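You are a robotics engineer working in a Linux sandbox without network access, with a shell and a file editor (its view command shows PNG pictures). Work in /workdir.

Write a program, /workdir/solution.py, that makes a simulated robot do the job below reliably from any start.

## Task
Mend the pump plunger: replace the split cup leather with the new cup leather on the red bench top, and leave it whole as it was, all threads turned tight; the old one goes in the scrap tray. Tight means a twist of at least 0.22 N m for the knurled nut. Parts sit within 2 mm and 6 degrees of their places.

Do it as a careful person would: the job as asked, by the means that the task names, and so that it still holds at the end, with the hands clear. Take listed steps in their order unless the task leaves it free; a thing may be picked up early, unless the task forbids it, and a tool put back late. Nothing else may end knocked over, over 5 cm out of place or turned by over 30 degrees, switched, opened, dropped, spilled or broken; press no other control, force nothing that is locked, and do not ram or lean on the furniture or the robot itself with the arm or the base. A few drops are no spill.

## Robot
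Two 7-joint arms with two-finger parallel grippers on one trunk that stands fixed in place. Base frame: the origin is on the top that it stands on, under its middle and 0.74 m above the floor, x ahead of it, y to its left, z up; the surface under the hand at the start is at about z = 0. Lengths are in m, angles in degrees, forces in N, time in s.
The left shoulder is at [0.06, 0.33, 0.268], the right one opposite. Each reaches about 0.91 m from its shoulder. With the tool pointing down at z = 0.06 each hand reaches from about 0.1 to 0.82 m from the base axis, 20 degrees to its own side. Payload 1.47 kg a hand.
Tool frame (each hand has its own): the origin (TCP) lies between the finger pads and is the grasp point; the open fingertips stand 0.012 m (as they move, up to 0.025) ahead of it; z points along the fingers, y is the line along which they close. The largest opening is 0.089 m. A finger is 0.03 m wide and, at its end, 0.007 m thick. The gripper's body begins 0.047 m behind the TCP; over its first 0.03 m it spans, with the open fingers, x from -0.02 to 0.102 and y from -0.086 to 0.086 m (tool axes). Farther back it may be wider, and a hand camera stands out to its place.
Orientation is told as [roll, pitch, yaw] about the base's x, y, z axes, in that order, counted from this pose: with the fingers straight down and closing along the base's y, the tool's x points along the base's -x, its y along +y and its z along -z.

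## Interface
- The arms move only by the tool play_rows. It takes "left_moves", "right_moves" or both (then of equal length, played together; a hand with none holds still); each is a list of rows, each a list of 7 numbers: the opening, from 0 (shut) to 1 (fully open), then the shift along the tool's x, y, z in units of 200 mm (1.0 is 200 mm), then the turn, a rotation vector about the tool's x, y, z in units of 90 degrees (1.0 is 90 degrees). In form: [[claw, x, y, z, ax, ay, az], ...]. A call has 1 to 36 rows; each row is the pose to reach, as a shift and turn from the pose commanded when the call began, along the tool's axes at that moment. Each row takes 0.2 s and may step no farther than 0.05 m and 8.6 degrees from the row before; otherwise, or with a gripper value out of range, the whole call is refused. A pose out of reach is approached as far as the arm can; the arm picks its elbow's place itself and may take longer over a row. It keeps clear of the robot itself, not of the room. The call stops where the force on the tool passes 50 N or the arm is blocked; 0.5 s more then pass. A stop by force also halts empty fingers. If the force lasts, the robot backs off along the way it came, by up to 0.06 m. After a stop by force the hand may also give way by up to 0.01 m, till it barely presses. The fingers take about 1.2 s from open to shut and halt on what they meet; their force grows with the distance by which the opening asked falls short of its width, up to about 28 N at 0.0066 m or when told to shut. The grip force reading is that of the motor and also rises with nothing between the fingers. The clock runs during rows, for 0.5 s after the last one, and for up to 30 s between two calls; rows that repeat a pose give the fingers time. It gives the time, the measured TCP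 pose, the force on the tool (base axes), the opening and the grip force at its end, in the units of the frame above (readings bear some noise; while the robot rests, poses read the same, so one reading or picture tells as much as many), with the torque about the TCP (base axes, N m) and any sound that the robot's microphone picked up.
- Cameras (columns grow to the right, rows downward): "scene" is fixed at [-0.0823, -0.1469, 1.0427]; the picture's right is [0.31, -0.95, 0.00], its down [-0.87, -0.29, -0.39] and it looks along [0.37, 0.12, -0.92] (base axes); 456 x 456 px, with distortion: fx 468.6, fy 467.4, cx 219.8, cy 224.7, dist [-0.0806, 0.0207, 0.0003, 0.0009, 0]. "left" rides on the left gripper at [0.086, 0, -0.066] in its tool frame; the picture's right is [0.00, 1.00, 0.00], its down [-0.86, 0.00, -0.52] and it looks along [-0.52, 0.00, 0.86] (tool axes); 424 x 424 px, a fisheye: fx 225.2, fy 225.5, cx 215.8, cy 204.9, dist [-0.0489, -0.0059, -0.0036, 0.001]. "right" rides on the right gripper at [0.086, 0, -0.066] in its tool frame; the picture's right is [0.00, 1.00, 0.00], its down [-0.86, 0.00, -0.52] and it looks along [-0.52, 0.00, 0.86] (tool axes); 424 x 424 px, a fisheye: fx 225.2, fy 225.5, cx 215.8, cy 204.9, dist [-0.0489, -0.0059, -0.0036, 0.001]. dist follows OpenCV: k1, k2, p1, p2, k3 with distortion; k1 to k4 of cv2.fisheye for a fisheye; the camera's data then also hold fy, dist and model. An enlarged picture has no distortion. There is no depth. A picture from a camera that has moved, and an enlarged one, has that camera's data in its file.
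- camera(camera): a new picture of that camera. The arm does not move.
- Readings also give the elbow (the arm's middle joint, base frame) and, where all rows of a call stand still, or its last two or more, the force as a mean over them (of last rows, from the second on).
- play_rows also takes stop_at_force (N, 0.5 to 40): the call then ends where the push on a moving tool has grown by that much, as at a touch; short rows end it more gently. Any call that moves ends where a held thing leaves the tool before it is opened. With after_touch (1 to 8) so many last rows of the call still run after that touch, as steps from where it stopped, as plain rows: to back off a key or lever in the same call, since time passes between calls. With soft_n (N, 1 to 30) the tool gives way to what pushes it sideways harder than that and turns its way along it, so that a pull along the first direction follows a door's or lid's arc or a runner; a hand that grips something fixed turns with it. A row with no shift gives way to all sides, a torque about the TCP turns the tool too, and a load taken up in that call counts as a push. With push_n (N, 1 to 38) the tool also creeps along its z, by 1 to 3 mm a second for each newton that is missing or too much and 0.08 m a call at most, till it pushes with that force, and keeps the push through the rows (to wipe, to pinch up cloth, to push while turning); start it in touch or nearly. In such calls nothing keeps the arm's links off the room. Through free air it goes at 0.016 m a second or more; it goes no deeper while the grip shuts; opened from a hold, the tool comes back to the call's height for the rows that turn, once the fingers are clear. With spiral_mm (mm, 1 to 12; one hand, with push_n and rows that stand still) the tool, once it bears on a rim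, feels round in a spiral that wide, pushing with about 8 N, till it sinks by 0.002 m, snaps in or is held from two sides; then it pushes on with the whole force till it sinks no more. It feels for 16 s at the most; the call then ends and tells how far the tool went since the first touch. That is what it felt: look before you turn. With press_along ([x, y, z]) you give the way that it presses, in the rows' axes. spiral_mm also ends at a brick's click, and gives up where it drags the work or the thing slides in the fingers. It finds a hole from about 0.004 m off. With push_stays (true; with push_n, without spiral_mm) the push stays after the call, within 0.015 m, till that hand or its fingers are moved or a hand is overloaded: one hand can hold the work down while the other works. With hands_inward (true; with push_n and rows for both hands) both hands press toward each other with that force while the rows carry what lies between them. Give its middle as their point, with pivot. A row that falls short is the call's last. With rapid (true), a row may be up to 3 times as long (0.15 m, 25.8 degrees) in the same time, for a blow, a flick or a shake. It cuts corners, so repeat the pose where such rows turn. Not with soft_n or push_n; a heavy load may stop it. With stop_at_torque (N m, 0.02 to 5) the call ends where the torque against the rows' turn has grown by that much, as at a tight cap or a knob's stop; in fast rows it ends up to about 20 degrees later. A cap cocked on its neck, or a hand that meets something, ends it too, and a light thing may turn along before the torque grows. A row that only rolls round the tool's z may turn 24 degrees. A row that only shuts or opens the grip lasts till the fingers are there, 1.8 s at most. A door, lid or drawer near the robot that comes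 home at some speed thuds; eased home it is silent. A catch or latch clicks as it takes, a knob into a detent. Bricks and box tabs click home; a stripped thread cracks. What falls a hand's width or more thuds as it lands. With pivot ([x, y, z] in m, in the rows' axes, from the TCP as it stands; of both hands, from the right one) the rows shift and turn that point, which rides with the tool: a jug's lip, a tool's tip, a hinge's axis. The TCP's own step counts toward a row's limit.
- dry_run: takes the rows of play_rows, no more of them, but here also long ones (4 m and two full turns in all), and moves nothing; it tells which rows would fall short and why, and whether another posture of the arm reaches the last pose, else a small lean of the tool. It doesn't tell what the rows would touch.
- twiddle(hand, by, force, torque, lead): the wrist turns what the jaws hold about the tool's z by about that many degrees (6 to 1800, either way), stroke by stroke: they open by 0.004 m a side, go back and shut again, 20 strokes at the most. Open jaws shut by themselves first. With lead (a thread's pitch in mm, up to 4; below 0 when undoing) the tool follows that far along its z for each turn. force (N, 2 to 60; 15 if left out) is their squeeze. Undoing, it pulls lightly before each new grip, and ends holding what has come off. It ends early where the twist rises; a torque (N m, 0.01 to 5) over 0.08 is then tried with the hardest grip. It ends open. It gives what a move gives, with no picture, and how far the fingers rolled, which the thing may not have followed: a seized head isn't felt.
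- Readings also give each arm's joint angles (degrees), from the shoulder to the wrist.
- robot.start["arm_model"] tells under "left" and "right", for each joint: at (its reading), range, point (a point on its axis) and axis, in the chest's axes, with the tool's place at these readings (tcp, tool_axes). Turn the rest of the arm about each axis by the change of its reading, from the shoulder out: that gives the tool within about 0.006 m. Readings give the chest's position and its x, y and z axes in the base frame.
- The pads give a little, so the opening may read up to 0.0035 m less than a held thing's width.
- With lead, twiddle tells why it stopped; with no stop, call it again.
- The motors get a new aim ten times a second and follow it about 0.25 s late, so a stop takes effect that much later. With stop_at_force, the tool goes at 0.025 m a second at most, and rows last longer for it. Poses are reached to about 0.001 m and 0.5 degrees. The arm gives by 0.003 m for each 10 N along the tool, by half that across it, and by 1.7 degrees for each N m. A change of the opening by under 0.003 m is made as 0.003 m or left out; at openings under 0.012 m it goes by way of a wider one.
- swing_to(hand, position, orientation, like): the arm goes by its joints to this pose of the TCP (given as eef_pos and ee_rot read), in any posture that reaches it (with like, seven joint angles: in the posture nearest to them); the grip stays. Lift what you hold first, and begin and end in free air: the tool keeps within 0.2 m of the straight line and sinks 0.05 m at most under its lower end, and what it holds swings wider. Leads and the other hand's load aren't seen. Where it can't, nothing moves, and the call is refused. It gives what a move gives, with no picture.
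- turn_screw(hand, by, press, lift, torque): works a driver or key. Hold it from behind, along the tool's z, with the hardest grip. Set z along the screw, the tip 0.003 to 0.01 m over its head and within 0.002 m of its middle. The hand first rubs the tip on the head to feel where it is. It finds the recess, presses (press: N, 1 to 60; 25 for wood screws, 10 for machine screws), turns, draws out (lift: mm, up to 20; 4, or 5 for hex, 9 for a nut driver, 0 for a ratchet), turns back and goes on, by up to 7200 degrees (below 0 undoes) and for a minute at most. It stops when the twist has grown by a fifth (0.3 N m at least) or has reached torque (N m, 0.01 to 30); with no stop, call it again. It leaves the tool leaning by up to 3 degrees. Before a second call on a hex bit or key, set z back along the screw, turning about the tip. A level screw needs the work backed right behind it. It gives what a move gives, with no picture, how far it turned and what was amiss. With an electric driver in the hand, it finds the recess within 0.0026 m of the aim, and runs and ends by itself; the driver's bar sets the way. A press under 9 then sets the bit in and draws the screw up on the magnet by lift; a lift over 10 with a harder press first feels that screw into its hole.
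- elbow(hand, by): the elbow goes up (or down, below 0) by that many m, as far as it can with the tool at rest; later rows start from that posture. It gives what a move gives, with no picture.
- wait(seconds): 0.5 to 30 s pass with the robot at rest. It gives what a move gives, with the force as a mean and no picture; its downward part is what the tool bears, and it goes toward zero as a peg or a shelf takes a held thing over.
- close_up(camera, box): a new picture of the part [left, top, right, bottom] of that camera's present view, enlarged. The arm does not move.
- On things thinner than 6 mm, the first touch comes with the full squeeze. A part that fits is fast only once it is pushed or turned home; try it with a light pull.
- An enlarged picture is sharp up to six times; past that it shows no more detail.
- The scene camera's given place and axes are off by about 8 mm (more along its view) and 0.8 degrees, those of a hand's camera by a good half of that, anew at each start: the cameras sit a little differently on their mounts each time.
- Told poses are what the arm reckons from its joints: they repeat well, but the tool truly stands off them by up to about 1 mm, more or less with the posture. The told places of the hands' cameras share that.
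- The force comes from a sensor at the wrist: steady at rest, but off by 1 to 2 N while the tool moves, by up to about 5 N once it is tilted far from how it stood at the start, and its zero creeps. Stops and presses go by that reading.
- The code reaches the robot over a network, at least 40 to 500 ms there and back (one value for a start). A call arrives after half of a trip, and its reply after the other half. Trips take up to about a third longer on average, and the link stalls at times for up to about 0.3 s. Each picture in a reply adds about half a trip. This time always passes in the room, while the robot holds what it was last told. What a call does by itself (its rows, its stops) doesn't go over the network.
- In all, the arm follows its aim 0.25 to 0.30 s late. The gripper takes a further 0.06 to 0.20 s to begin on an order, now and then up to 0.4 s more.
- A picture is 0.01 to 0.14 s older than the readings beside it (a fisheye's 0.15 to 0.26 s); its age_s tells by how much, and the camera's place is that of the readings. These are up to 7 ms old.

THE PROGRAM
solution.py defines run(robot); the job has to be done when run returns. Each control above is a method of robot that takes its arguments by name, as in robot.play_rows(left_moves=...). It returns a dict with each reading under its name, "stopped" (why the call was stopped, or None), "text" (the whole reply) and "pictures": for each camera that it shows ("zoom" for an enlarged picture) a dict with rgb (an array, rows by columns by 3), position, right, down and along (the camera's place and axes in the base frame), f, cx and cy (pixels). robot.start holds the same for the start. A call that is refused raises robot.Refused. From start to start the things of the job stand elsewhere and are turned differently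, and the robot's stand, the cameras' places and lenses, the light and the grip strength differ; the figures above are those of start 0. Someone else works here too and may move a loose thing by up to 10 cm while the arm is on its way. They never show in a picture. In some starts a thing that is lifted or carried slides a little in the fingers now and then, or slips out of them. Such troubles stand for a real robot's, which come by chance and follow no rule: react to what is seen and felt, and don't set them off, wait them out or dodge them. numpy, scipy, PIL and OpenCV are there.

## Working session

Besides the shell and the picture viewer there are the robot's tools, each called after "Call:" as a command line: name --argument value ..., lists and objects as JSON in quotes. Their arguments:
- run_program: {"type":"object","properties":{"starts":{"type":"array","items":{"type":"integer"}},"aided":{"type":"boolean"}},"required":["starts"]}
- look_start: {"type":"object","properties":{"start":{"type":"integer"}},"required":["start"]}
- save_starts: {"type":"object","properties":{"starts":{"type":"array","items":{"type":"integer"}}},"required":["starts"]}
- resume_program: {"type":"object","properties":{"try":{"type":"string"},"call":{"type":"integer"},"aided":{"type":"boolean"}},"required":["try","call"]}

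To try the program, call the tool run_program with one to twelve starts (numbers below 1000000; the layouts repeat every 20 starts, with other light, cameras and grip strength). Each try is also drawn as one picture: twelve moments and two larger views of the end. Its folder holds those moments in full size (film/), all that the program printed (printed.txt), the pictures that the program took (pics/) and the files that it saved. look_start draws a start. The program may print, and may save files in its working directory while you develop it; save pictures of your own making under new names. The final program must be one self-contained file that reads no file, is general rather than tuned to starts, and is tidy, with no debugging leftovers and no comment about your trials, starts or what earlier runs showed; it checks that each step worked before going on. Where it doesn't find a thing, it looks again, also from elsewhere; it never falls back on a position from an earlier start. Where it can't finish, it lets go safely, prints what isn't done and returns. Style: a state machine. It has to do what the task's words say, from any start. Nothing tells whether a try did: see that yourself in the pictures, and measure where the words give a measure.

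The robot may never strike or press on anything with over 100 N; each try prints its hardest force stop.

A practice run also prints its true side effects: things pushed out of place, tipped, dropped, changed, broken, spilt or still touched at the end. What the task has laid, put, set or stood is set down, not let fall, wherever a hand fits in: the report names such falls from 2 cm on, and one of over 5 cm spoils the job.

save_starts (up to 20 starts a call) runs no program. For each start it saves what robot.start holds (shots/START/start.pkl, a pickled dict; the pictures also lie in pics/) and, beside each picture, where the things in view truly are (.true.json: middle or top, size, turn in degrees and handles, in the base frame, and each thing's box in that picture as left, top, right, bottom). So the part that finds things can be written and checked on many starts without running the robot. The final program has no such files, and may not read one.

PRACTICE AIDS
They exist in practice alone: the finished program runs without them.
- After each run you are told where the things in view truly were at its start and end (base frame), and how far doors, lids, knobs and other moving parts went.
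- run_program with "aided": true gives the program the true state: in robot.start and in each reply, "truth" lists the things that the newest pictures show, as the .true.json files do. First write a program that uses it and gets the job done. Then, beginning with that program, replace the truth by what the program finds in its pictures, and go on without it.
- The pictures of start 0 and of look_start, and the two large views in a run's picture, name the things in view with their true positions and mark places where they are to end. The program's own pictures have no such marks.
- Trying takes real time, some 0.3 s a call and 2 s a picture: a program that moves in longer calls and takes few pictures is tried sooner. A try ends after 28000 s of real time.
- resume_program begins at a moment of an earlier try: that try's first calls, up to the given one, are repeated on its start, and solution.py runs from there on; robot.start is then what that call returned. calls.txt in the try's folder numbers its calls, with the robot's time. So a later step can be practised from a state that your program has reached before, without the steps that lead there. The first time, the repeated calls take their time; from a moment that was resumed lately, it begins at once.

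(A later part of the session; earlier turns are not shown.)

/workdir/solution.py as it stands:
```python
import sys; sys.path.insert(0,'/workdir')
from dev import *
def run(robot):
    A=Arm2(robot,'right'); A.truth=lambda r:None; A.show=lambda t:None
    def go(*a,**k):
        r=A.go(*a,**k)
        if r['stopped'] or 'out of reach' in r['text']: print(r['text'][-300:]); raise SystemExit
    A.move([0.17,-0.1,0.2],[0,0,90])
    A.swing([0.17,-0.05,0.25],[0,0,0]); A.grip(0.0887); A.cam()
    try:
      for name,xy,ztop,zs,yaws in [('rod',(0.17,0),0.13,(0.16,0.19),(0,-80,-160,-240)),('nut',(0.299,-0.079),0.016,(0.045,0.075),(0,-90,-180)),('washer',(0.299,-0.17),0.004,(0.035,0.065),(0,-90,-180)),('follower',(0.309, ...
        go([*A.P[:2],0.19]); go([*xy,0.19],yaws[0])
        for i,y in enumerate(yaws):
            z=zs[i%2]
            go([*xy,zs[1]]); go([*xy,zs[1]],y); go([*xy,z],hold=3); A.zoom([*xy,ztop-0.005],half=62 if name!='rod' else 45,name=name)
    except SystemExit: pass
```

Call:
resume_program --try "007_start3" --call 129 --aided true

```text
start 3: the program ran to its end; ended at 343 s after 20 calls; force stops 0; side effects: none; picture: runs/011_start3/film.png
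truly, at the start (base frame, m): cup leather middle [0.193, 0.142, 0.008], turned -172.0 degrees; brass spacer middle [0.17, 0.0, 0.085], turned -90.0 degrees; cup leather middle [0.17, 0.0, 0.094], turned -90.0 degrees; iron follower middle [0.17, 0.0, 0.109], turned -90.0 degrees; fibre washer middle [0.17, 0.0, 0.119], turned -90.0 degrees; knurled nut middle [0.17, 0.0, 0.129], turned -90.0 degrees; split cup leather middle [0.17, 0.0, 0.064], turned -90.0 degrees; plunger scrap top [0.18, -0.2, 0.004], turned -90.0 degrees; plunger leaflet middle [0.49, 0.012, 0.133], turned -105.0 degrees; scrap tray middle [0.18, -0.2, 0.014], turned -90.0 degrees
truly, at the end (base frame, m): cup leather middle [0.193, 0.142, 0.008], turned -172.0 degrees; brass spacer middle [0.299, 0.1, 0.013], turned -90.0 degrees; cup leather middle [0.3, 0.01, 0.008], turned -90.0 degrees; iron follower middle [0.309, -0.26, 0.008], turned -90.0 degrees; fibre washer middle [0.299, -0.169, 0.002], turned -90.0 degrees; knurled nut middle [0.299, -0.079, 0.008], turned -52.0 degrees; split cup leather middle [0.18, -0.2, 0.012], turned -90.0 degrees; plunger scrap top [0.18, -0.2, 0.004], turned -90.0 degrees; scrap tray middle [0.18, -0.2, 0.014], turned -90.0 degrees; plunger leaflet middle [0.49, 0.012, 0.133], turned -105.0 degrees
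f reach, approached as far as the arm can: row 2 (row 2: joint 7 at its end (1 is at the shoulder); short by 0.0 m and 8.0 degrees)
right joints allow a turn about the tool's z of: [0.0, -360.0]
chest position: [0.0001, -0.0001, 0.2681]
chest axes: [[1.0, 0.0, 0.0], [0.0, 1.0, 0.0], [0.0, 0.0, 1.0]]
```

```bash
cd /workdir; sed -i 's/A.swing(\[0.17,-0.05,0.25\],\[0,0,0\]);/A.swing([0.17,-0.05,0.25],[0,0,0]); print(A.last["right_joint angles"]); A.swing([0.17,-0.05,0.25],[0,0,0],like=[68,-20,0,130,0,70,-112]); print(A.last["right_joint angles"],A.last["time"]);/; s/name=name)$/name=name); print(name,y,A.last["right_joint angles"])/' solution.py
```

```text
(no output)
```

Call:
resume_program --try "007_start3" --call 129 --aided true

```text
start 3: the program ran to its end; ended at 460 s after 93 calls; force stops 0; side effects: none; picture: runs/012_start3/film.png
truly, at the start (base frame, m): cup leather middle [0.193, 0.142, 0.008], turned -172.0 degrees; brass spacer middle [0.17, 0.0, 0.085], turned -90.0 degrees; cup leather middle [0.17, 0.0, 0.094], turned -90.0 degrees; iron follower middle [0.17, 0.0, 0.109], turned -90.0 degrees; fibre washer middle [0.17, 0.0, 0.119], turned -90.0 degrees; knurled nut middle [0.17, 0.0, 0.129], turned -90.0 degrees; split cup leather middle [0.17, 0.0, 0.064], turned -90.0 degrees; plunger scrap top [0.18, -0.2, 0.004], turned -90.0 degrees; plunger leaflet middle [0.49, 0.012, 0.133], turned -105.0 degrees; scrap tray middle [0.18, -0.2, 0.014], turned -90.0 degrees
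truly, at the end (base frame, m): cup leather middle [0.193, 0.142, 0.008], turned -172.0 degrees; brass spacer middle [0.299, 0.1, 0.013], turned -90.0 degrees; cup leather middle [0.3, 0.01, 0.008], turned -90.0 degrees; iron follower middle [0.309, -0.26, 0.008], turned -90.0 degrees; fibre washer middle [0.299, -0.169, 0.002], turned -90.0 degrees; knurled nut middle [0.299, -0.079, 0.008], turned -52.0 degrees; split cup leather middle [0.18, -0.2, 0.012], turned -90.0 degrees; plunger scrap top [0.18, -0.2, 0.004], turned -90.0 degrees; plunger leaflet middle [0.491, 0.012, 0.133], turned -105.0 degrees; scrap tray middle [0.18, -0.2, 0.014], turned -90.0 degrees
[-12.9, -16.4, 68.8, 118.6, -163.5, -68.1, 48.9]
[68.3, -34.9, 0.2, 144.5, 0.2, 70.2, -111.8] 327.4
rod 0 [68.9, -18.5, 2.5, 147.7, 1.1, 50.7, -109.5]
rod -80 [55.3, -21.9, 15.3, 144.4, 6.8, 56.9, -34.1]
rod -160 [41.0, -21.3, 29.8, 147.3, 13.4, 52.2, 40.7]
rod -240 [27.4, -28.5, 41.0, 143.9, 21.4, 60.0, 113.6]
nut 0 [61.3, -1.3, -15.0, 154.3, -0.4, 26.9, -133.4]
nut -90 [51.7, -6.8, -5.5, 153.4, -1.1, 33.3, -42.8]
nut -180 [42.9, -1.2, 3.5, 154.3, 0.1, 26.8, 46.1]
washer 0 [82.4, -14.4, -55.4, 164.8, -27.6, 26.0, -127.1]
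washer -90 [61.8, -18.7, -31.9, 164.6, -18.3, 32.8, -43.1]
washer -180 [48.0, -9.6, -15.9, 166.0, -6.9, 23.3, 38.5]
follower -45 [73.9, -40.1, -72.0, 166.8, -58.9, 45.5, -79.0]
follower -110 [61.0, -37.8, -54.1, 167.3, -43.5, 46.4, -23.3]
follower -180 [51.6, -22.7, -44.6, 169.9, -32.4, 30.7, 37.7]
leather 0 [166.9, -23.1, -114.0, 138.0, -35.6, 37.8, -99.3]
leather -90 [163.1, -15.9, -109.3, 138.6, -24.2, 38.5, -17.4]
leather -180 [167.4, -22.6, -114.4, 138.3, -35.3, 37.3, 80.6]
spacer 0 [172.9, -61.8, -100.3, 117.7, -68.1, 69.0, -75.9]
spacer -90 [174.1, -47.6, -104.2, 118.2, -54.5, 61.5, 7.3]
spacer -180 [175.4, -52.4, -106.4, 118.4, -60.4, 60.8, 100.3]
```

```bash
cd /workdir; cat > geo.py <<'EOF'
import pickle, glob, numpy as np, cv2
from scipy.spatial.transform import Rotation as Rot
from scipy.optimize import least_squares
from scipy.ndimage import map_coordinates
np.set_printoptions(precision=2,suppress=True,linewidth=200)
Z=[(f.split('_')[-1][:-4],pickle.load(open(f,'rb'))) for f in sorted(glob.glob('runs/012_start3/z_*.pkl'))]
XY={'rod':(0.17,0),'nut':(0.299,-0.079),'washer':(0.299,-0.169),'follower':(0.309,-0.26),'leather':(0.30,0.01),'spacer':(0.299,0.10)}
# name: list of (r,h,arc) arc: all, near, far
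C={'rod':[(10,130,'all')],
 'nut':[(12,16,'all'),(19,16,'all'),(12,0,'far')],
 'washer':[(12,4,'all'),(21.5,4,'all'),(21.5,0,'near'),(12,0,'far')],
 'follower':[(12,15,'all'),(16,15,'all'),(25,9,'all'),(25,0,'near'),(16,9,'near'),(12,0,'far')],
 'leather':[(12,16,'all'),(25.5,16,'near'),(27,14.5,'near'),(27,0,'near'),(25.5,16,'far'),(12,12,'far')],
 'spacer':[(12,26,'all'),(21,26,'all'),(22.5,24.5,'near'),(22.5,0,'near')]}
names=list(XY); idx={}; x0=[0]*6
for n in names: idx[n]=len(x0); x0+=[XY[n][0]*1e3,XY[n][1]*1e3,0]
for n in names:
    for i,c in enumerate(C[n]): idx[n,i]=len(x0); x0+=[c[0],c[1]]
x0=np.array(x0,float)
def cam(z,x):
    R=z['R']; A=np.stack([z['right'],z['down'],z['along']])
    dR=R@Rot.from_rotvec(x[3:6],degrees=True).as_matrix()@R.T
    return z['position']+R@x[:3]/1e3, A@dR.T
def proj(z,x,P):
    p,A=cam(z,x); v=(P-p)@A.T; return v[:,:2]/v[:,2:]*z['f']+[z['cx'],z['cy']]
def pts(n,i,x,a):
    c=x[idx[n]:idx[n]+3]; r,h=x[idx[n,i]:idx[n,i]+2]
    return np.stack([c[0]+r*np.cos(a),c[1]+r*np.sin(a),c[2]+h+0*a],1)/1e3
def angles(z,n,i,x):
    c=x[idx[n]:idx[n]+2]/1e3; a0=np.arctan2(*(z['position'][:2]-c)[::-1]); arc=C[n][i][2]
    d=np.radians({'all':np.arange(0,360,5),'near':np.arange(-60,61,4),'far':np.arange(150,211,3)}[arc]); return a0+d
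def match(x,R,sig):
    M=[]
    for n,z in Z:
        im=cv2.GaussianBlur(np.sqrt(z['rgb'].astype(np.float32)),(0,0),sig)
        for i in range(len(C[n])):
            a=angles(z,n,i,x); u=proj(z,x,pts(n,i,x,a)); t=proj(z,x,pts(n,i,x,a+1e-3))-u; t/=np.linalg.norm(t,axis=1)[:,None]; nn=t[:,::-1]*[1,-1]
            s=np.arange(-R,R+.01,0.25); q=u[:,None]+s[None,:,None]*nn[:,None]
            prof=sum(np.stack([map_coordinates(im[...,k],[q[...,1]+o*t[:,None,1],q[...,0]+o*t[:,None,0]],order=3 if R<5 else 1,mode='nearest') for k in range(3)],-1) for o in (-2,0,2))
            g=np.linalg.norm(np.gradient(prof,axis=1),axis=-1); k=(g*np.exp(-0.5*(s/R)**2)).argmax(1); k2=np.array([max(0,kk-3)+g[j,max(0,kk-3):kk+4].argmax() for j,kk in enumerate(k)])
            ok=(k2>1)&(k2<len(s)-2)&(g.max(1)>0.03)&(u>3).all(1)&(u<420).all(1)
            M.append((n,z,i,a[ok],(u+s[k2,None]*nn)[ok],nn[ok]))
    return M
def res(x,M,pri):
    return np.concatenate([((proj(z,x,pts(n,i,x,a))-e)*nn).sum(1) for n,z,i,a,e,nn in M]+[(x-x0)*pri])
pri=np.full(len(x0),0.05); 
for n in names: pri[idx[n,0]+1]=100; pri[idx[n]+2]=3
x=x0.copy(); stiff=pri.copy(); stiff[6+3*len(names):]=100
for R,sig,p in ((30,2.5,stiff),(16,2,stiff),(8,1.5,stiff),(5,1,pri),(4,1,pri),(3,0.8,pri)):
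    M=match(x,R,sig)
    if R>20: M=[m for m in M if m[0] in('washer','rod') and m[2]<2]
    x=least_squares(res,x,args=(M,p),loss='cauchy',f_scale=R/6,max_nfev=15).x; print(R,x[:6],np.median(abs(res(x,M,p))))
for n in names:
    print(n,x[idx[n]:idx[n]+3],[tuple(np.round(x[idx[n,i]:idx[n,i]+2],2).tolist()) for i in range(len(C[n]))])
pickle.dump(x[:6],open('tmp/he3.pkl','wb'))
ims=[]
for n in names:
    z=[z for m,z in Z if m==n][0]; im=cv2.resize(z['rgb'][:,:,::-1],None,fx=1.5,fy=1.5,interpolation=cv2.INTER_CUBIC)
    for i in range(len(C[n])):
        for u in proj(z,x,pts(n,i,x,angles(z,n,i,x))): cv2.circle(im,(int((u[0]+.5)*1.5*4-2),int((u[1]+.5)*1.5*4-2)),3,(0,255,0),-1,cv2.LINE_AA,2)
    ims.append(im[::-1,::-1][70:570,70:570])
cv2.imwrite('tmp/a.png',np.vstack([np.hstack(ims[:3]),np.hstack(ims[3:])]))
EOF
time python3 geo.py
```

```text
30 [-0.21  0.6   0.93 -0.14  0.19 -0.93] 1.6669815256055798
16 [-0.82  0.7   1.96 -0.05  0.29 -1.11] 0.5507689180464839
8 [-0.81  0.42  2.41 -0.01  0.25 -1.35] 0.3405736182650214
5 [-1.03 -2.51  2.48  0.01  0.29 -3.33] 0.28872829710619574
4 [-1.09 -2.58  2.55  0.03  0.29 -3.4 ] 0.25448584141797015
3 [-1.06 -2.69  2.55  0.03  0.28 -3.47] 0.25154822082767747
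rod [170.06   1.32   0.01] [(10.43, 130.0)]
nut [299.6  -77.52   0.07] [(12.2, 16.0), (18.93, 16.01), (12.22, 0.96)]
washer [ 299.29 -167.87   -0.01] [(11.28, 1.97), (22.49, 2.72), (21.28, -0.15), (13.27, -0.79)]
follower [ 309.48 -258.22   -0.01] [(12.4, 15.0), (16.45, 14.97), (24.9, 9.0), (24.94, 0.26), (16.29, 8.8), (12.83, 0.74)]
leather [299.77  11.53   0.02] [(12.39, 16.0), (26.22, 14.79), (26.22, 14.78), (26.9, 0.25), (26.2, 14.72), (13.38, 11.92)]
spacer [299.17 100.72  -0.22] [(12.36, 26.0), (20.94, 26.05), (22.51, 24.45), (22.57, 0.3)]
real	0m18.573s
user	0m24.790s
sys	0m0.176s
```

View /workdir/tmp/a.png

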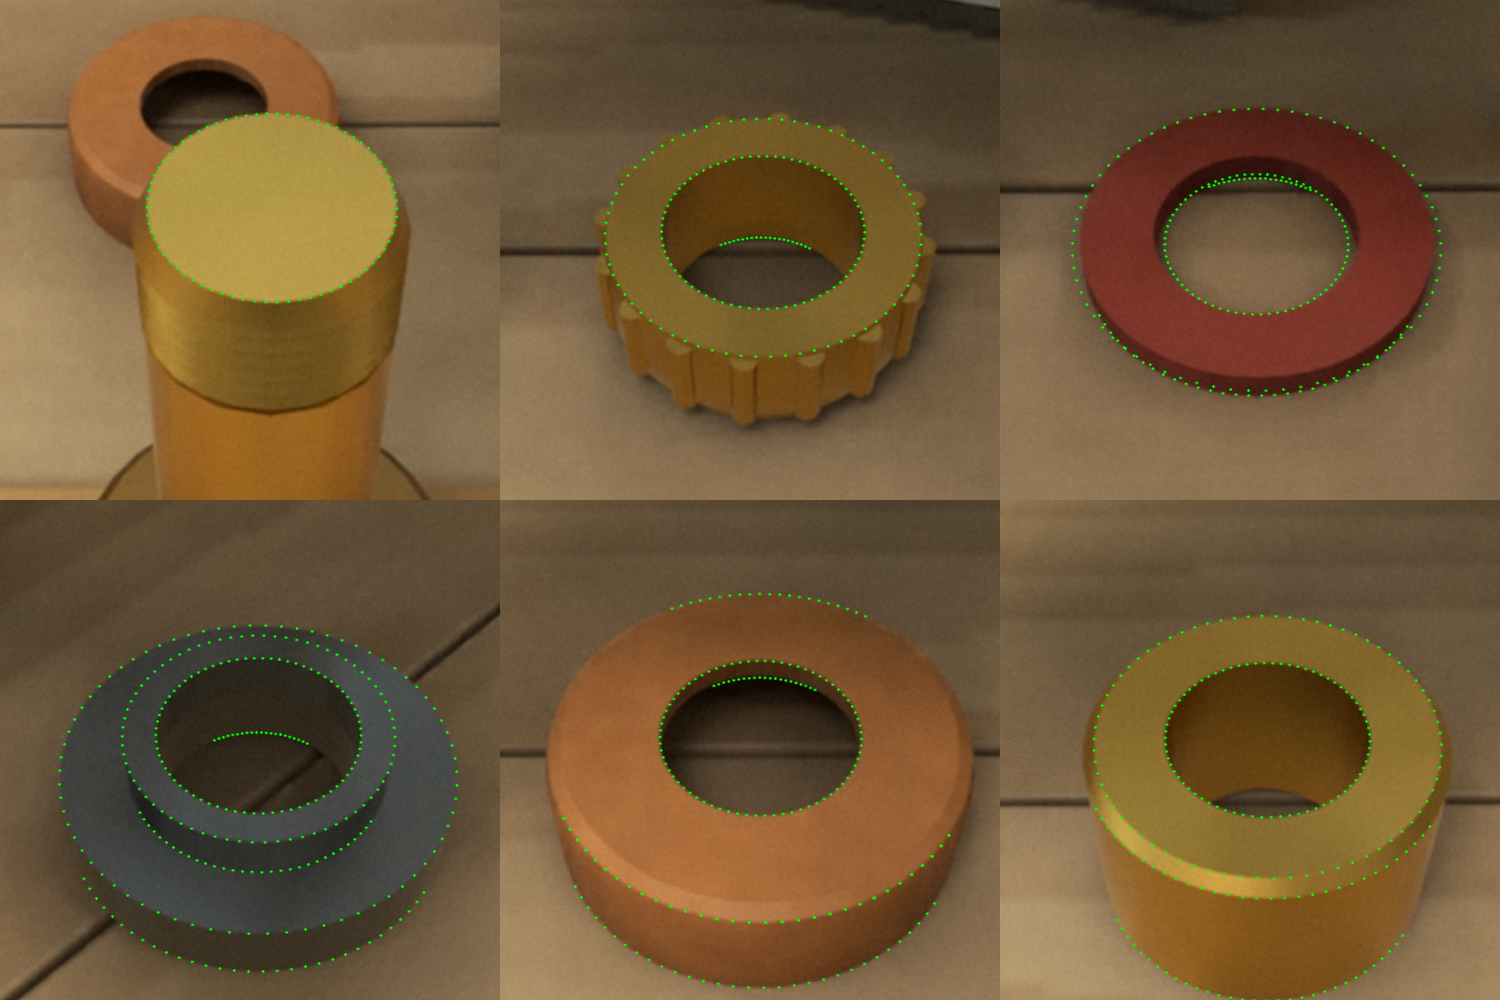

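```bash
cd /workdir; ls; cat dev.py; cat solution.py; ls runs
```

```text
__pycache__
col0.py
dev.py
geo.py
mont.py
ortho0.py
pics
runs
shots
solution.py
start0
tmp
import numpy as np, cv2, os, pickle
from scipy.spatial.transform import Rotation as Rot
R0=np.diag([-1.,1,-1])
def rot(rpy): return Rot.from_euler('xyz',rpy,degrees=True).as_matrix()@R0
def project(pic,P):
    d=np.asarray(P,float)-pic['position']
    v=np.stack([d@pic['right'],d@pic['down'],d@pic['along']],-1)
    m=pic.get('model'); k=pic.get('dist'); fy=pic.get('fy',pic['f'])
    x,y=v[...,0]/v[...,2],v[...,1]/v[...,2]
    if m=='fisheye':
        r=np.hypot(v[...,0],v[...,1])+1e-12; t=np.arctan2(r,v[...,2])
        td=t*(1+k[0]*t**2+k[1]*t**4+k[2]*t**6+k[3]*t**8)
        x,y=v[...,0]/r*td,v[...,1]/r*td
    elif m=='radial':
        r2=x*x+y*y; s=1+k[0]*r2+k[1]*r2*r2
        x,y=x*s,y*s
    return np.stack([pic['f']*x+pic['cx'],fy*y+pic['cy']],-1)
def tip(w): return 0.012+np.sqrt(0.055**2-(0.035465-(0.0887-w)/2)**2)-0.04204
class Arm:
    def __init__(s,robot,hand):
        s.r=robot; s.h=hand; s.last=robot.start; s.lens=None
        if s.h+'_eef_pos' not in s.last: s.last=robot.wait(seconds=0.5)
        s.claw=s.last[hand+'_finger_gap']/0.0887; s.claw=min(1,s.claw); s.n=0
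    def pos(s): return np.array(s.last[s.h+'_eef_pos'])
    def R(s): return rot(s.last[s.h+'_ee_rot'])
    def show(s,tag=''):
        l=s.last;h=s.h
        print(f"[{l['time']}] {tag}: p{l[h+'_eef_pos']} r{l[h+'_ee_rot']} F{l[h+'_ft_force']} M{l[h+'_moment']} gap {l[h+'_finger_gap']} gf {l[h+'_gripper_force']} stop={str(l['stopped'])[:90]}")
        known=('time','left_','right_','chest')
        for x in l['text'].split('\n'):
            if not x.startswith(known+('stopped in','stops so far')) and 'joints allow' not in x: print('     >',x)
    def move(s,p=None,rpy=None,claw=None,step=0.03,hold=0,tag='move',**kw):
        p0,Ra=s.pos(),s.R()
        p=p0 if p is None else np.array(p,float); Rb=Ra if rpy is None else rot(rpy)
        if claw is not None: s.claw=claw
        d=Ra.T@(p-p0); w=Rot.from_matrix(Ra.T@Rb).as_rotvec(degrees=True)
        n=int(max(1,np.ceil(np.linalg.norm(d)/step),np.ceil(np.linalg.norm(w)/8)))
        rows=[[s.claw,*(d*i/n/0.2),*(w*i/n/90)] for i in range(1,n+1)]
        rows+= [rows[-1]]*hold
        s.last=s.r.play_rows(**{s.h+'_moves':[[float(x) for x in r] for r in rows]},**kw); s.show(tag); return s.last
    def grip(s,w):
        s.claw=w/0.0887; s.last=s.r.play_rows(**{s.h+'_moves':[[s.claw,0,0,0,0,0,0]]}); s.show('grip')
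    def swing(s,p,rpy,**kw):
        s.last=s.r.swing_to(hand=s.h,position=[float(x) for x in p],orientation=[float(x) for x in rpy],**kw); s.show('swing')
    def call(s,name,**kw):
        s.last=getattr(s.r,name)(**kw); s.show(name+str(kw)); return s.last
    def cam(s):
        r=s.r.camera(camera=s.h); s.lens=r['pictures'][s.h]; s.truth(r); return s.lens
    def truth(s,r):
        for t in r.get('truth') or []:
            if 'centre' in t and 'leaflet' not in t['name'] and 'tray' not in t['name']: print('       T',t['name'],t['centre'],t['yaw'],t['tilt'])
    def zoom(s,P,half=70,name=None):
        l=dict(s.lens or s.cam()); R=s.R()
        l['position']=s.pos()+R@[0.086,0,-0.066]; l['right']=R@[0,1,0]; l['down']=R@[-0.857,0,-0.515]; l['along']=R@[-0.515,0,0.857]
        u=project(l,P); u=np.clip(u,half,423-half)
        r=s.r.close_up(camera=s.h,box=[int(u[0]-half),int(u[1]-half),int(u[0]+half),int(u[1]+half)])
        z=r['pictures']['zoom']; z['tcp']=s.pos(); z['R']=R; z['truth']=r.get('truth')
        s.n+=1; pickle.dump(z,open(f'z_{s.n:03d}_{name}.pkl','wb')); cv2.imwrite(f'z_{s.n:03d}_{name}.png',z['rgb'][:,:,::-1])
        return r
def tr(r,name):
    return [(t['centre'],t['yaw'],t['tilt']) for t in r.get('truth') or [] if t['name']==name]
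class Arm2(Arm):
    """tracks the commanded pose"""
    def sync(s): s.P=s.pos(); s.yaw=s.last[s.h+'_ee_rot'][2]
    def swing(s,p,rpy,**kw):
        super().swing(p,rpy,**kw); s.P=np.array(p,float); s.yaw=rpy[2]; s.Rc=rot(rpy)
    def go(s,p=None,yaw=None,step=0.03,hold=0,tag='go',quiet=False,astep=8.4,**kw):
        p=s.P if p is None else np.array(p,float); yaw=s.yaw if yaw is None else yaw
        Ra=s.Rc; Rb=rot([0,0,yaw]); d=Ra.T@(p-s.P)
        n=int(max(1,np.ceil(np.linalg.norm(d)/step),np.ceil(abs(yaw-s.yaw)/astep)))
        rows=[[s.claw,*(d*i/n/0.2),*(Rot.from_matrix(Ra.T@rot([0,0,s.yaw+(yaw-s.yaw)*i/n])).as_rotvec(degrees=True)/90)] for i in range(1,n+1)]
        rows+=[rows[-1]]*hold
        s.last=s.r.play_rows(**{s.h+'_moves':[[float(x) for x in r] for r in rows]},**kw)
        if not quiet: s.show(tag)
        st=s.last['stopped']
        if st and 'measured one' in st: s.P=s.pos(); s.Rc=s.R(); s.yaw+=(s.last[s.h+'_ee_rot'][2]-s.yaw+180)%360-180
        elif st:
            v=p-s.P
            if abs(yaw-s.yaw)>1: t=(((s.last[s.h+'_ee_rot'][2]-s.yaw)*np.sign(yaw-s.yaw)+5)%360-5)/abs(yaw-s.yaw)
            else: t=(s.pos()-s.P)@v/(v@v)
            s.P=s.P+t*v; s.yaw+=t*(yaw-s.yaw); s.Rc=rot([0,0,s.yaw])
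        else: s.P=p; s.yaw=yaw; s.Rc=Rb
        return s.last
import sys; sys.path.insert(0,'/workdir')
from dev import *
def run(robot):
    A=Arm2(robot,'right'); A.truth=lambda r:None; A.show=lambda t:None
    def go(*a,**k):
        r=A.go(*a,**k)
        if r['stopped'] or 'out of reach' in r['text']: print(r['text'][-300:]); raise SystemExit
    A.move([0.17,-0.1,0.2],[0,0,90])
    A.swing([0.17,-0.05,0.25],[0,0,0]); print(A.last["right_joint angles"]); A.swing([0.17,-0.05,0.25],[0,0,0],like=[68,-20,0,130,0,70,-112]); print(A.last["right_joint angles"],A.last["time"]); A.grip(0.0887); A.cam()
    try:
      for name,xy,ztop,zs,yaws in [('rod',(0.17,0),0.13,(0.16,0.19),(0,-80,-160,-240)),('nut',(0.299,-0.079),0.016,(0.045,0.075),(0,-90,-180)),('washer',(0.299,-0.17),0.004,(0.035,0.065),(0,-90,-180)),('follower',(0.309,-0.26),0.015,(0.045,0.075),(-45,-110,-180)),('leather',(0.30,0.01),0.016,(0.05,0.075),(0,-90,-180)),('spacer',(0.299,0.10),0.026,(0.055,0.085),(0,-90,-180))]:
        go([*A.P[:2],0.19]); go([*xy,0.19],yaws[0])
        for i,y in enumerate(yaws):
            z=zs[i%2]
            go([*xy,zs[1]]); go([*xy,zs[1]],y); go([*xy,z],hold=3); A.zoom([*xy,ztop-0.005],half=62 if name!='rod' else 45,name=name); print(name,y,A.last["right_joint angles"])
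    except SystemExit: pass
002_start3
003_start3
004_start3
005_start3
006_start3
007_start3
008_start3
009_start3
010_start103
010_start123
010_start143
010_start163
010_start183
010_start203
010_start223
010_start23
010_start243
010_start43
010_start63
010_start83
011_start3
012_start3
```

```bash
cd /workdir; cat geo.py; cat ortho0.py; cat mont.py; cat col0.py
```

```text
import pickle, glob, numpy as np, cv2
from scipy.spatial.transform import Rotation as Rot
from scipy.optimize import least_squares
from scipy.ndimage import map_coordinates
np.set_printoptions(precision=2,suppress=True,linewidth=200)
Z=[(f.split('_')[-1][:-4],pickle.load(open(f,'rb'))) for f in sorted(glob.glob('runs/012_start3/z_*.pkl'))]
XY={'rod':(0.17,0),'nut':(0.299,-0.079),'washer':(0.299,-0.169),'follower':(0.309,-0.26),'leather':(0.30,0.01),'spacer':(0.299,0.10)}
# name: list of (r,h,arc) arc: all, near, far
C={'rod':[(10,130,'all')],
 'nut':[(12,16,'all'),(19,16,'all'),(12,0,'far')],
 'washer':[(12,4,'all'),(21.5,4,'all'),(21.5,0,'near'),(12,0,'far')],
 'follower':[(12,15,'all'),(16,15,'all'),(25,9,'all'),(25,0,'near'),(16,9,'near'),(12,0,'far')],
 'leather':[(12,16,'all'),(25.5,16,'near'),(27,14.5,'near'),(27,0,'near'),(25.5,16,'far'),(12,12,'far')],
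 'spacer':[(12,26,'all'),(21,26,'all'),(22.5,24.5,'near'),(22.5,0,'near')]}
names=list(XY); idx={}; x0=[0]*6
for n in names: idx[n]=len(x0); x0+=[XY[n][0]*1e3,XY[n][1]*1e3,0]
for n in names:
    for i,c in enumerate(C[n]): idx[n,i]=len(x0); x0+=[c[0],c[1]]
x0=np.array(x0,float)
def cam(z,x):
    R=z['R']; A=np.stack([z['right'],z['down'],z['along']])
    dR=R@Rot.from_rotvec(x[3:6],degrees=True).as_matrix()@R.T
    return z['position']+R@x[:3]/1e3, A@dR.T
def proj(z,x,P):
    p,A=cam(z,x); v=(P-p)@A.T; return v[:,:2]/v[:,2:]*z['f']+[z['cx'],z['cy']]
def pts(n,i,x,a):
    c=x[idx[n]:idx[n]+3]; r,h=x[idx[n,i]:idx[n,i]+2]
    return np.stack([c[0]+r*np.cos(a),c[1]+r*np.sin(a),c[2]+h+0*a],1)/1e3
def angles(z,n,i,x):
    c=x[idx[n]:idx[n]+2]/1e3; a0=np.arctan2(*(z['position'][:2]-c)[::-1]); arc=C[n][i][2]
    d=np.radians({'all':np.arange(0,360,5),'near':np.arange(-60,61,4),'far':np.arange(150,211,3)}[arc]); return a0+d
def match(x,R,sig):
    M=[]
    for n,z in Z:
        im=cv2.GaussianBlur(np.sqrt(z['rgb'].astype(np.float32)),(0,0),sig)
        for i in range(len(C[n])):
            a=angles(z,n,i,x); u=proj(z,x,pts(n,i,x,a)); t=proj(z,x,pts(n,i,x,a+1e-3))-u; t/=np.linalg.norm(t,axis=1)[:,None]; nn=t[:,::-1]*[1,-1]
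            s=np.arange(-R,R+.01,0.25); q=u[:,None]+s[None,:,None]*nn[:,None]
            prof=sum(np.stack([map_coordinates(im[...,k],[q[...,1]+o*t[:,None,1],q[...,0]+o*t[:,None,0]],order=3 if R<5 else 1,mode='nearest') for k in range(3)],-1) for o in (-2,0,2))
            g=np.linalg.norm(np.gradient(prof,axis=1),axis=-1); k=(g*np.exp(-0.5*(s/R)**2)).argmax(1); k2=np.array([max(0,kk-3)+g[j,max(0,kk-3):kk+4].argmax() for j,kk in enumerate(k)])
            ok=(k2>1)&(k2<len(s)-2)&(g.max(1)>0.03)&(u>3).all(1)&(u<420).all(1)
            M.append((n,z,i,a[ok],(u+s[k2,None]*nn)[ok],nn[ok]))
    return M
def res(x,M,pri):
    return np.concatenate([((proj(z,x,pts(n,i,x,a))-e)*nn).sum(1) for n,z,i,a,e,nn in M]+[(x-x0)*pri])
pri=np.full(len(x0),0.05); 
for n in names: pri[idx[n,0]+1]=100; pri[idx[n]+2]=3
x=x0.copy(); stiff=pri.copy(); stiff[6+3*len(names):]=100
for R,sig,p in ((30,2.5,stiff),(16,2,stiff),(8,1.5,stiff),(5,1,pri),(4,1,pri),(3,0.8,pri)):
    M=match(x,R,sig)
    if R>20: M=[m for m in M if m[0] in('washer','rod') and m[2]<2]
    x=least_squares(res,x,args=(M,p),loss='cauchy',f_scale=R/6,max_nfev=15).x; print(R,x[:6],np.median(abs(res(x,M,p))))
for n in names:
    print(n,x[idx[n]:idx[n]+3],[tuple(np.round(x[idx[n,i]:idx[n,i]+2],2).tolist()) for i in range(len(C[n]))])
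pickle.dump(x[:6],open('tmp/he3.pkl','wb'))
ims=[]
for n in names:
    z=[z for m,z in Z if m==n][0]; im=cv2.resize(z['rgb'][:,:,::-1],None,fx=1.5,fy=1.5,interpolation=cv2.INTER_CUBIC)
    for i in range(len(C[n])):
        for u in proj(z,x,pts(n,i,x,angles(z,n,i,x))): cv2.circle(im,(int((u[0]+.5)*1.5*4-2),int((u[1]+.5)*1.5*4-2)),3,(0,255,0),-1,cv2.LINE_AA,2)
    ims.append(im[::-1,::-1][70:570,70:570])
cv2.imwrite('tmp/a.png',np.vstack([np.hstack(ims[:3]),np.hstack(ims[3:])]))
import pickle, json, numpy as np, cv2
from dev import project
from mont import mont
def ortho(pic,z=0,x=(-0.3,0.95),y=(-0.8,0.8),res=0.003):
    X,Y=np.meshgrid(np.arange(x[1],x[0],-res),np.arange(y[1],y[0],-res),indexing='ij')
    P=np.stack([X,Y,np.full_like(X,z)],-1); u=project(pic,P).astype(np.float32)
    d=P-pic['position']; c=(d@pic['along'])/np.linalg.norm(d,axis=-1)
    im=cv2.remap(pic['rgb'],u[...,0],u[...,1],cv2.INTER_LINEAR); im[c<(0.4 if pic['model']=='fisheye' else 0.75)]=0
    return im
ims=[]
for s in (0,2,4,9,12,18):
    d=pickle.load(open(f'shots/{s}/start.pkl','rb'))
    for c in ('left','right'):
        im=ortho(d['pictures'][c])[:,:,::-1].copy()
        for g in np.arange(-0.2,0.95,0.2): cv2.line(im,(0,int((0.95-g)/0.003)),(12,int((0.95-g)/0.003)),(0,255,0),1); cv2.putText(im,f'{g:.1f}',(14,int((0.95-g)/0.003)),0,0.4,(0,255,0))
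        for p in ((0,0),(0.06,0.33),(0.06,-0.33)): cv2.circle(im,(int((0.8-p[1])/0.003),int((0.95-p[0])/0.003)),20,(255,255,0),1)
        cv2.putText(im,f'{s} {c}',(200,15),0,0.5,(0,255,255))
        ims.append(im)
cv2.imwrite('tmp/a.png',np.vstack([np.hstack(ims[i:i+4]) for i in (0,4,8)]))
import sys, cv2, numpy as np
def mont(out, files, cols=3, size=None, flip=False):
    ims=[]
    for f in files:
        im=cv2.imread(f) if isinstance(f,str) else f
        if flip: im=im[::-1,::-1]
        s=size or 424
        im=cv2.resize(im,(s,int(round(s*im.shape[0]/im.shape[1]))),interpolation=cv2.INTER_CUBIC)
        c=np.zeros((s,s,3),np.uint8); h=min(s,im.shape[0]); c[:h]=im[:h]
        if isinstance(f,str): cv2.putText(c,f.split('/')[-1][:-4],(4,16),0,0.5,(0,255,255),1)
        ims.append(c)
    while len(ims)%cols: ims.append(np.zeros_like(ims[0]))
    cv2.imwrite(out,np.vstack([np.hstack(ims[i:i+cols]) for i in range(0,len(ims),cols)]))
if __name__=='__main__':
    mont(sys.argv[1],sys.argv[4:],int(sys.argv[2]),abs(int(sys.argv[3])),int(sys.argv[3])<0)
import pickle, json, numpy as np, cv2
from dev import project
np.set_printoptions(precision=2,suppress=True,linewidth=200)
def samp(pic,P):
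    u=project(pic,P).astype(np.float32)
    ok=(np.hypot(u[:,0]-212,u[:,1]-212)<225)&(u[:,1]>2)&(u[:,1]<230)&(u[:,0]>2)&(u[:,0]<420)
    if ok.mean()<0.6: return None
    return np.median(cv2.remap(pic['rgb'],u[ok,0][None],u[ok,1][None],cv2.INTER_LINEAR)[0].astype(float),0)
def ring(c,r,z): a=np.linspace(0,6.28,40); return np.stack([c[0]+r*np.cos(a),c[1]+r*np.sin(a),0*a+z],1)
def feat(c): l=np.log(c+1); return np.array([l[0]-l[1],l[1]-l[2],l.mean()])
R={}
for s in range(20):
    d=pickle.load(open(f'shots/{s}/start.pkl','rb')); T={}
    for c in ('scene','left','right'):
        for t in json.load(open(f'shots/{s}/pics/000_{c}.true.json'))['things']:
            n=t['name']
            if n=='cup leather' and t['centre'][2]>0.05: continue
            T[n]=t
    for c in ('left','right'):
        if 'scrap tray' not in T or 'cup leather' not in T: print(s,'missing',list(T)); continue
        pic=d['pictures'][c]; nut=T['knurled nut']['centre']
        w=samp(pic,np.vstack([ring(nut,r,0) for r in (0.1,0.13,0.16)]))
        if w is None: continue
        R.setdefault('wood',[]).append(feat(w))
        L=T['plunger leaflet']; 
        for n,P in (('leather',ring(T['cup leather']['centre'],0.019,0.016)),('nut',ring(nut,0.012,0.137)),('tray',ring(T['scrap tray']['centre'],0.02,0.004)),('leaflet',ring(L['centre'],0.03,0.1))):
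            x=samp(pic,P)
            if x is not None: R.setdefault(n,[]).append(feat(x)-feat(w))
for n,v in R.items():
    v=np.array(v); print(n,len(v)); print(np.percentile(v,[0,10,50,90,100],axis=0).T)
```

```bash
cd /workdir; python ortho0.py; python mont.py tmp/b.png 3 456 start0/pics/000_scene.png start0/pics/000_right.png start0/pics/000_left.png; ls runs/007_start3 | head -80; cat shots/0/pics/000_left.true.json | head -60
```

```text
calls.txt
film
film.png
pics
printed.txt
solution.py
z_001_nut_up.pkl
z_001_nut_up.png
z_002_nut_down.pkl
z_002_nut_down.png
z_003_washer_on.pkl
z_003_washer_on.png
z_004_washer_up.pkl
z_004_washer_up.png
z_005_washer_down.pkl
z_005_washer_down.png
z_006_follower_on.pkl
z_006_follower_on.png
z_007_follower_up.pkl
z_007_follower_up.png
z_008_follower_down.pkl
z_008_follower_down.png
z_009_leather_on.pkl
z_009_leather_on.png
z_010_leather_up.pkl
z_010_leather_up.png
z_011_leather_down.pkl
z_011_leather_down.png
z_012_spacer_on.pkl
z_012_spacer_on.png
z_013_spacer_up.pkl
z_013_spacer_up.png
z_014_spacer_down.pkl
z_014_spacer_down.png
z_015_split_on.pkl
z_015_split_on.png
z_016_split_up.pkl
z_016_split_up.png
z_017_split_down.pkl
z_017_split_down.png
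z_018_bare.pkl
z_018_bare.png
z_019_side.pkl
z_019_side.png
{"time_s": 0.0, "things": [{"name": "cup leather", "centre": [0.078, 0.111, 0.008], "size": [0.054, 0.054, 0.016], "yaw": 87.0, "tilt": 0, "foot_top_z": [0.0, 0.016], "box": [217, -31, 245, -14]}, {"name": "cup leather", "centre": [0.22, -0.05, 0.094], "size": [0.054, 0.054, 0.016], "yaw": -90.0, "tilt": 0, "foot_top_z": [0.086, 0.102], "box": [124, 3, 161, 33]}, {"name": "iron follower", "centre": [0.22, -0.05, 0.109], "size": [0.05, 0.05, 0.015], "yaw": -90.0, "tilt": 0, "foot_top_z": [0.102, 0.117], "box": [122, 1, 158, 30]}, {"name": "fibre washer", "centre": [0.22, -0.05, 0.119], "size": [0.043, 0.043, 0.004], "yaw": -90.0, "tilt": 0, "foot_top_z": [0.117, 0.121], "box": [125, 3, 153, 26]}, {"name": "knurled nut", "centre": [0.22, -0.05, 0.129], "size": [0.04, 0.04, 0.016], "yaw": -90.0, "tilt": 0, "foot_top_z": [0.121, 0.137], "box": [116, -2, 153, 27]}, {"name": "split cup leather", "centre": [0.22, -0.05, 0.064], "size": [0.054, 0.054, 0.016], "yaw": -90.0, "tilt": 0, "foot_top_z": [0.056, 0.072], "box": [134, 10, 163, 34]}, {"name": "plunger scrap", "top": [0.23, -0.25, 0.004], "size": [0.124, 0.094], "yaw": -90.0}, {"name": "plunger leaflet", "centre": [0.501, 0.054, 0.133], "size": [0.42, 0.193, 0.265], "yaw": -97.0, "tilt": 0, "foot_top_z": [0.0, 0.265], "box": [57, 97, 330, 251]}, {"name": "scrap tray", "centre": [0.23, -0.25, 0.014], "size": [0.13, 0.1, 0.028], "yaw": -90.0, "tilt": 0, "foot_top_z": [0.0, 0.028], "box": [38, 18, 115, 84]}]}
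```

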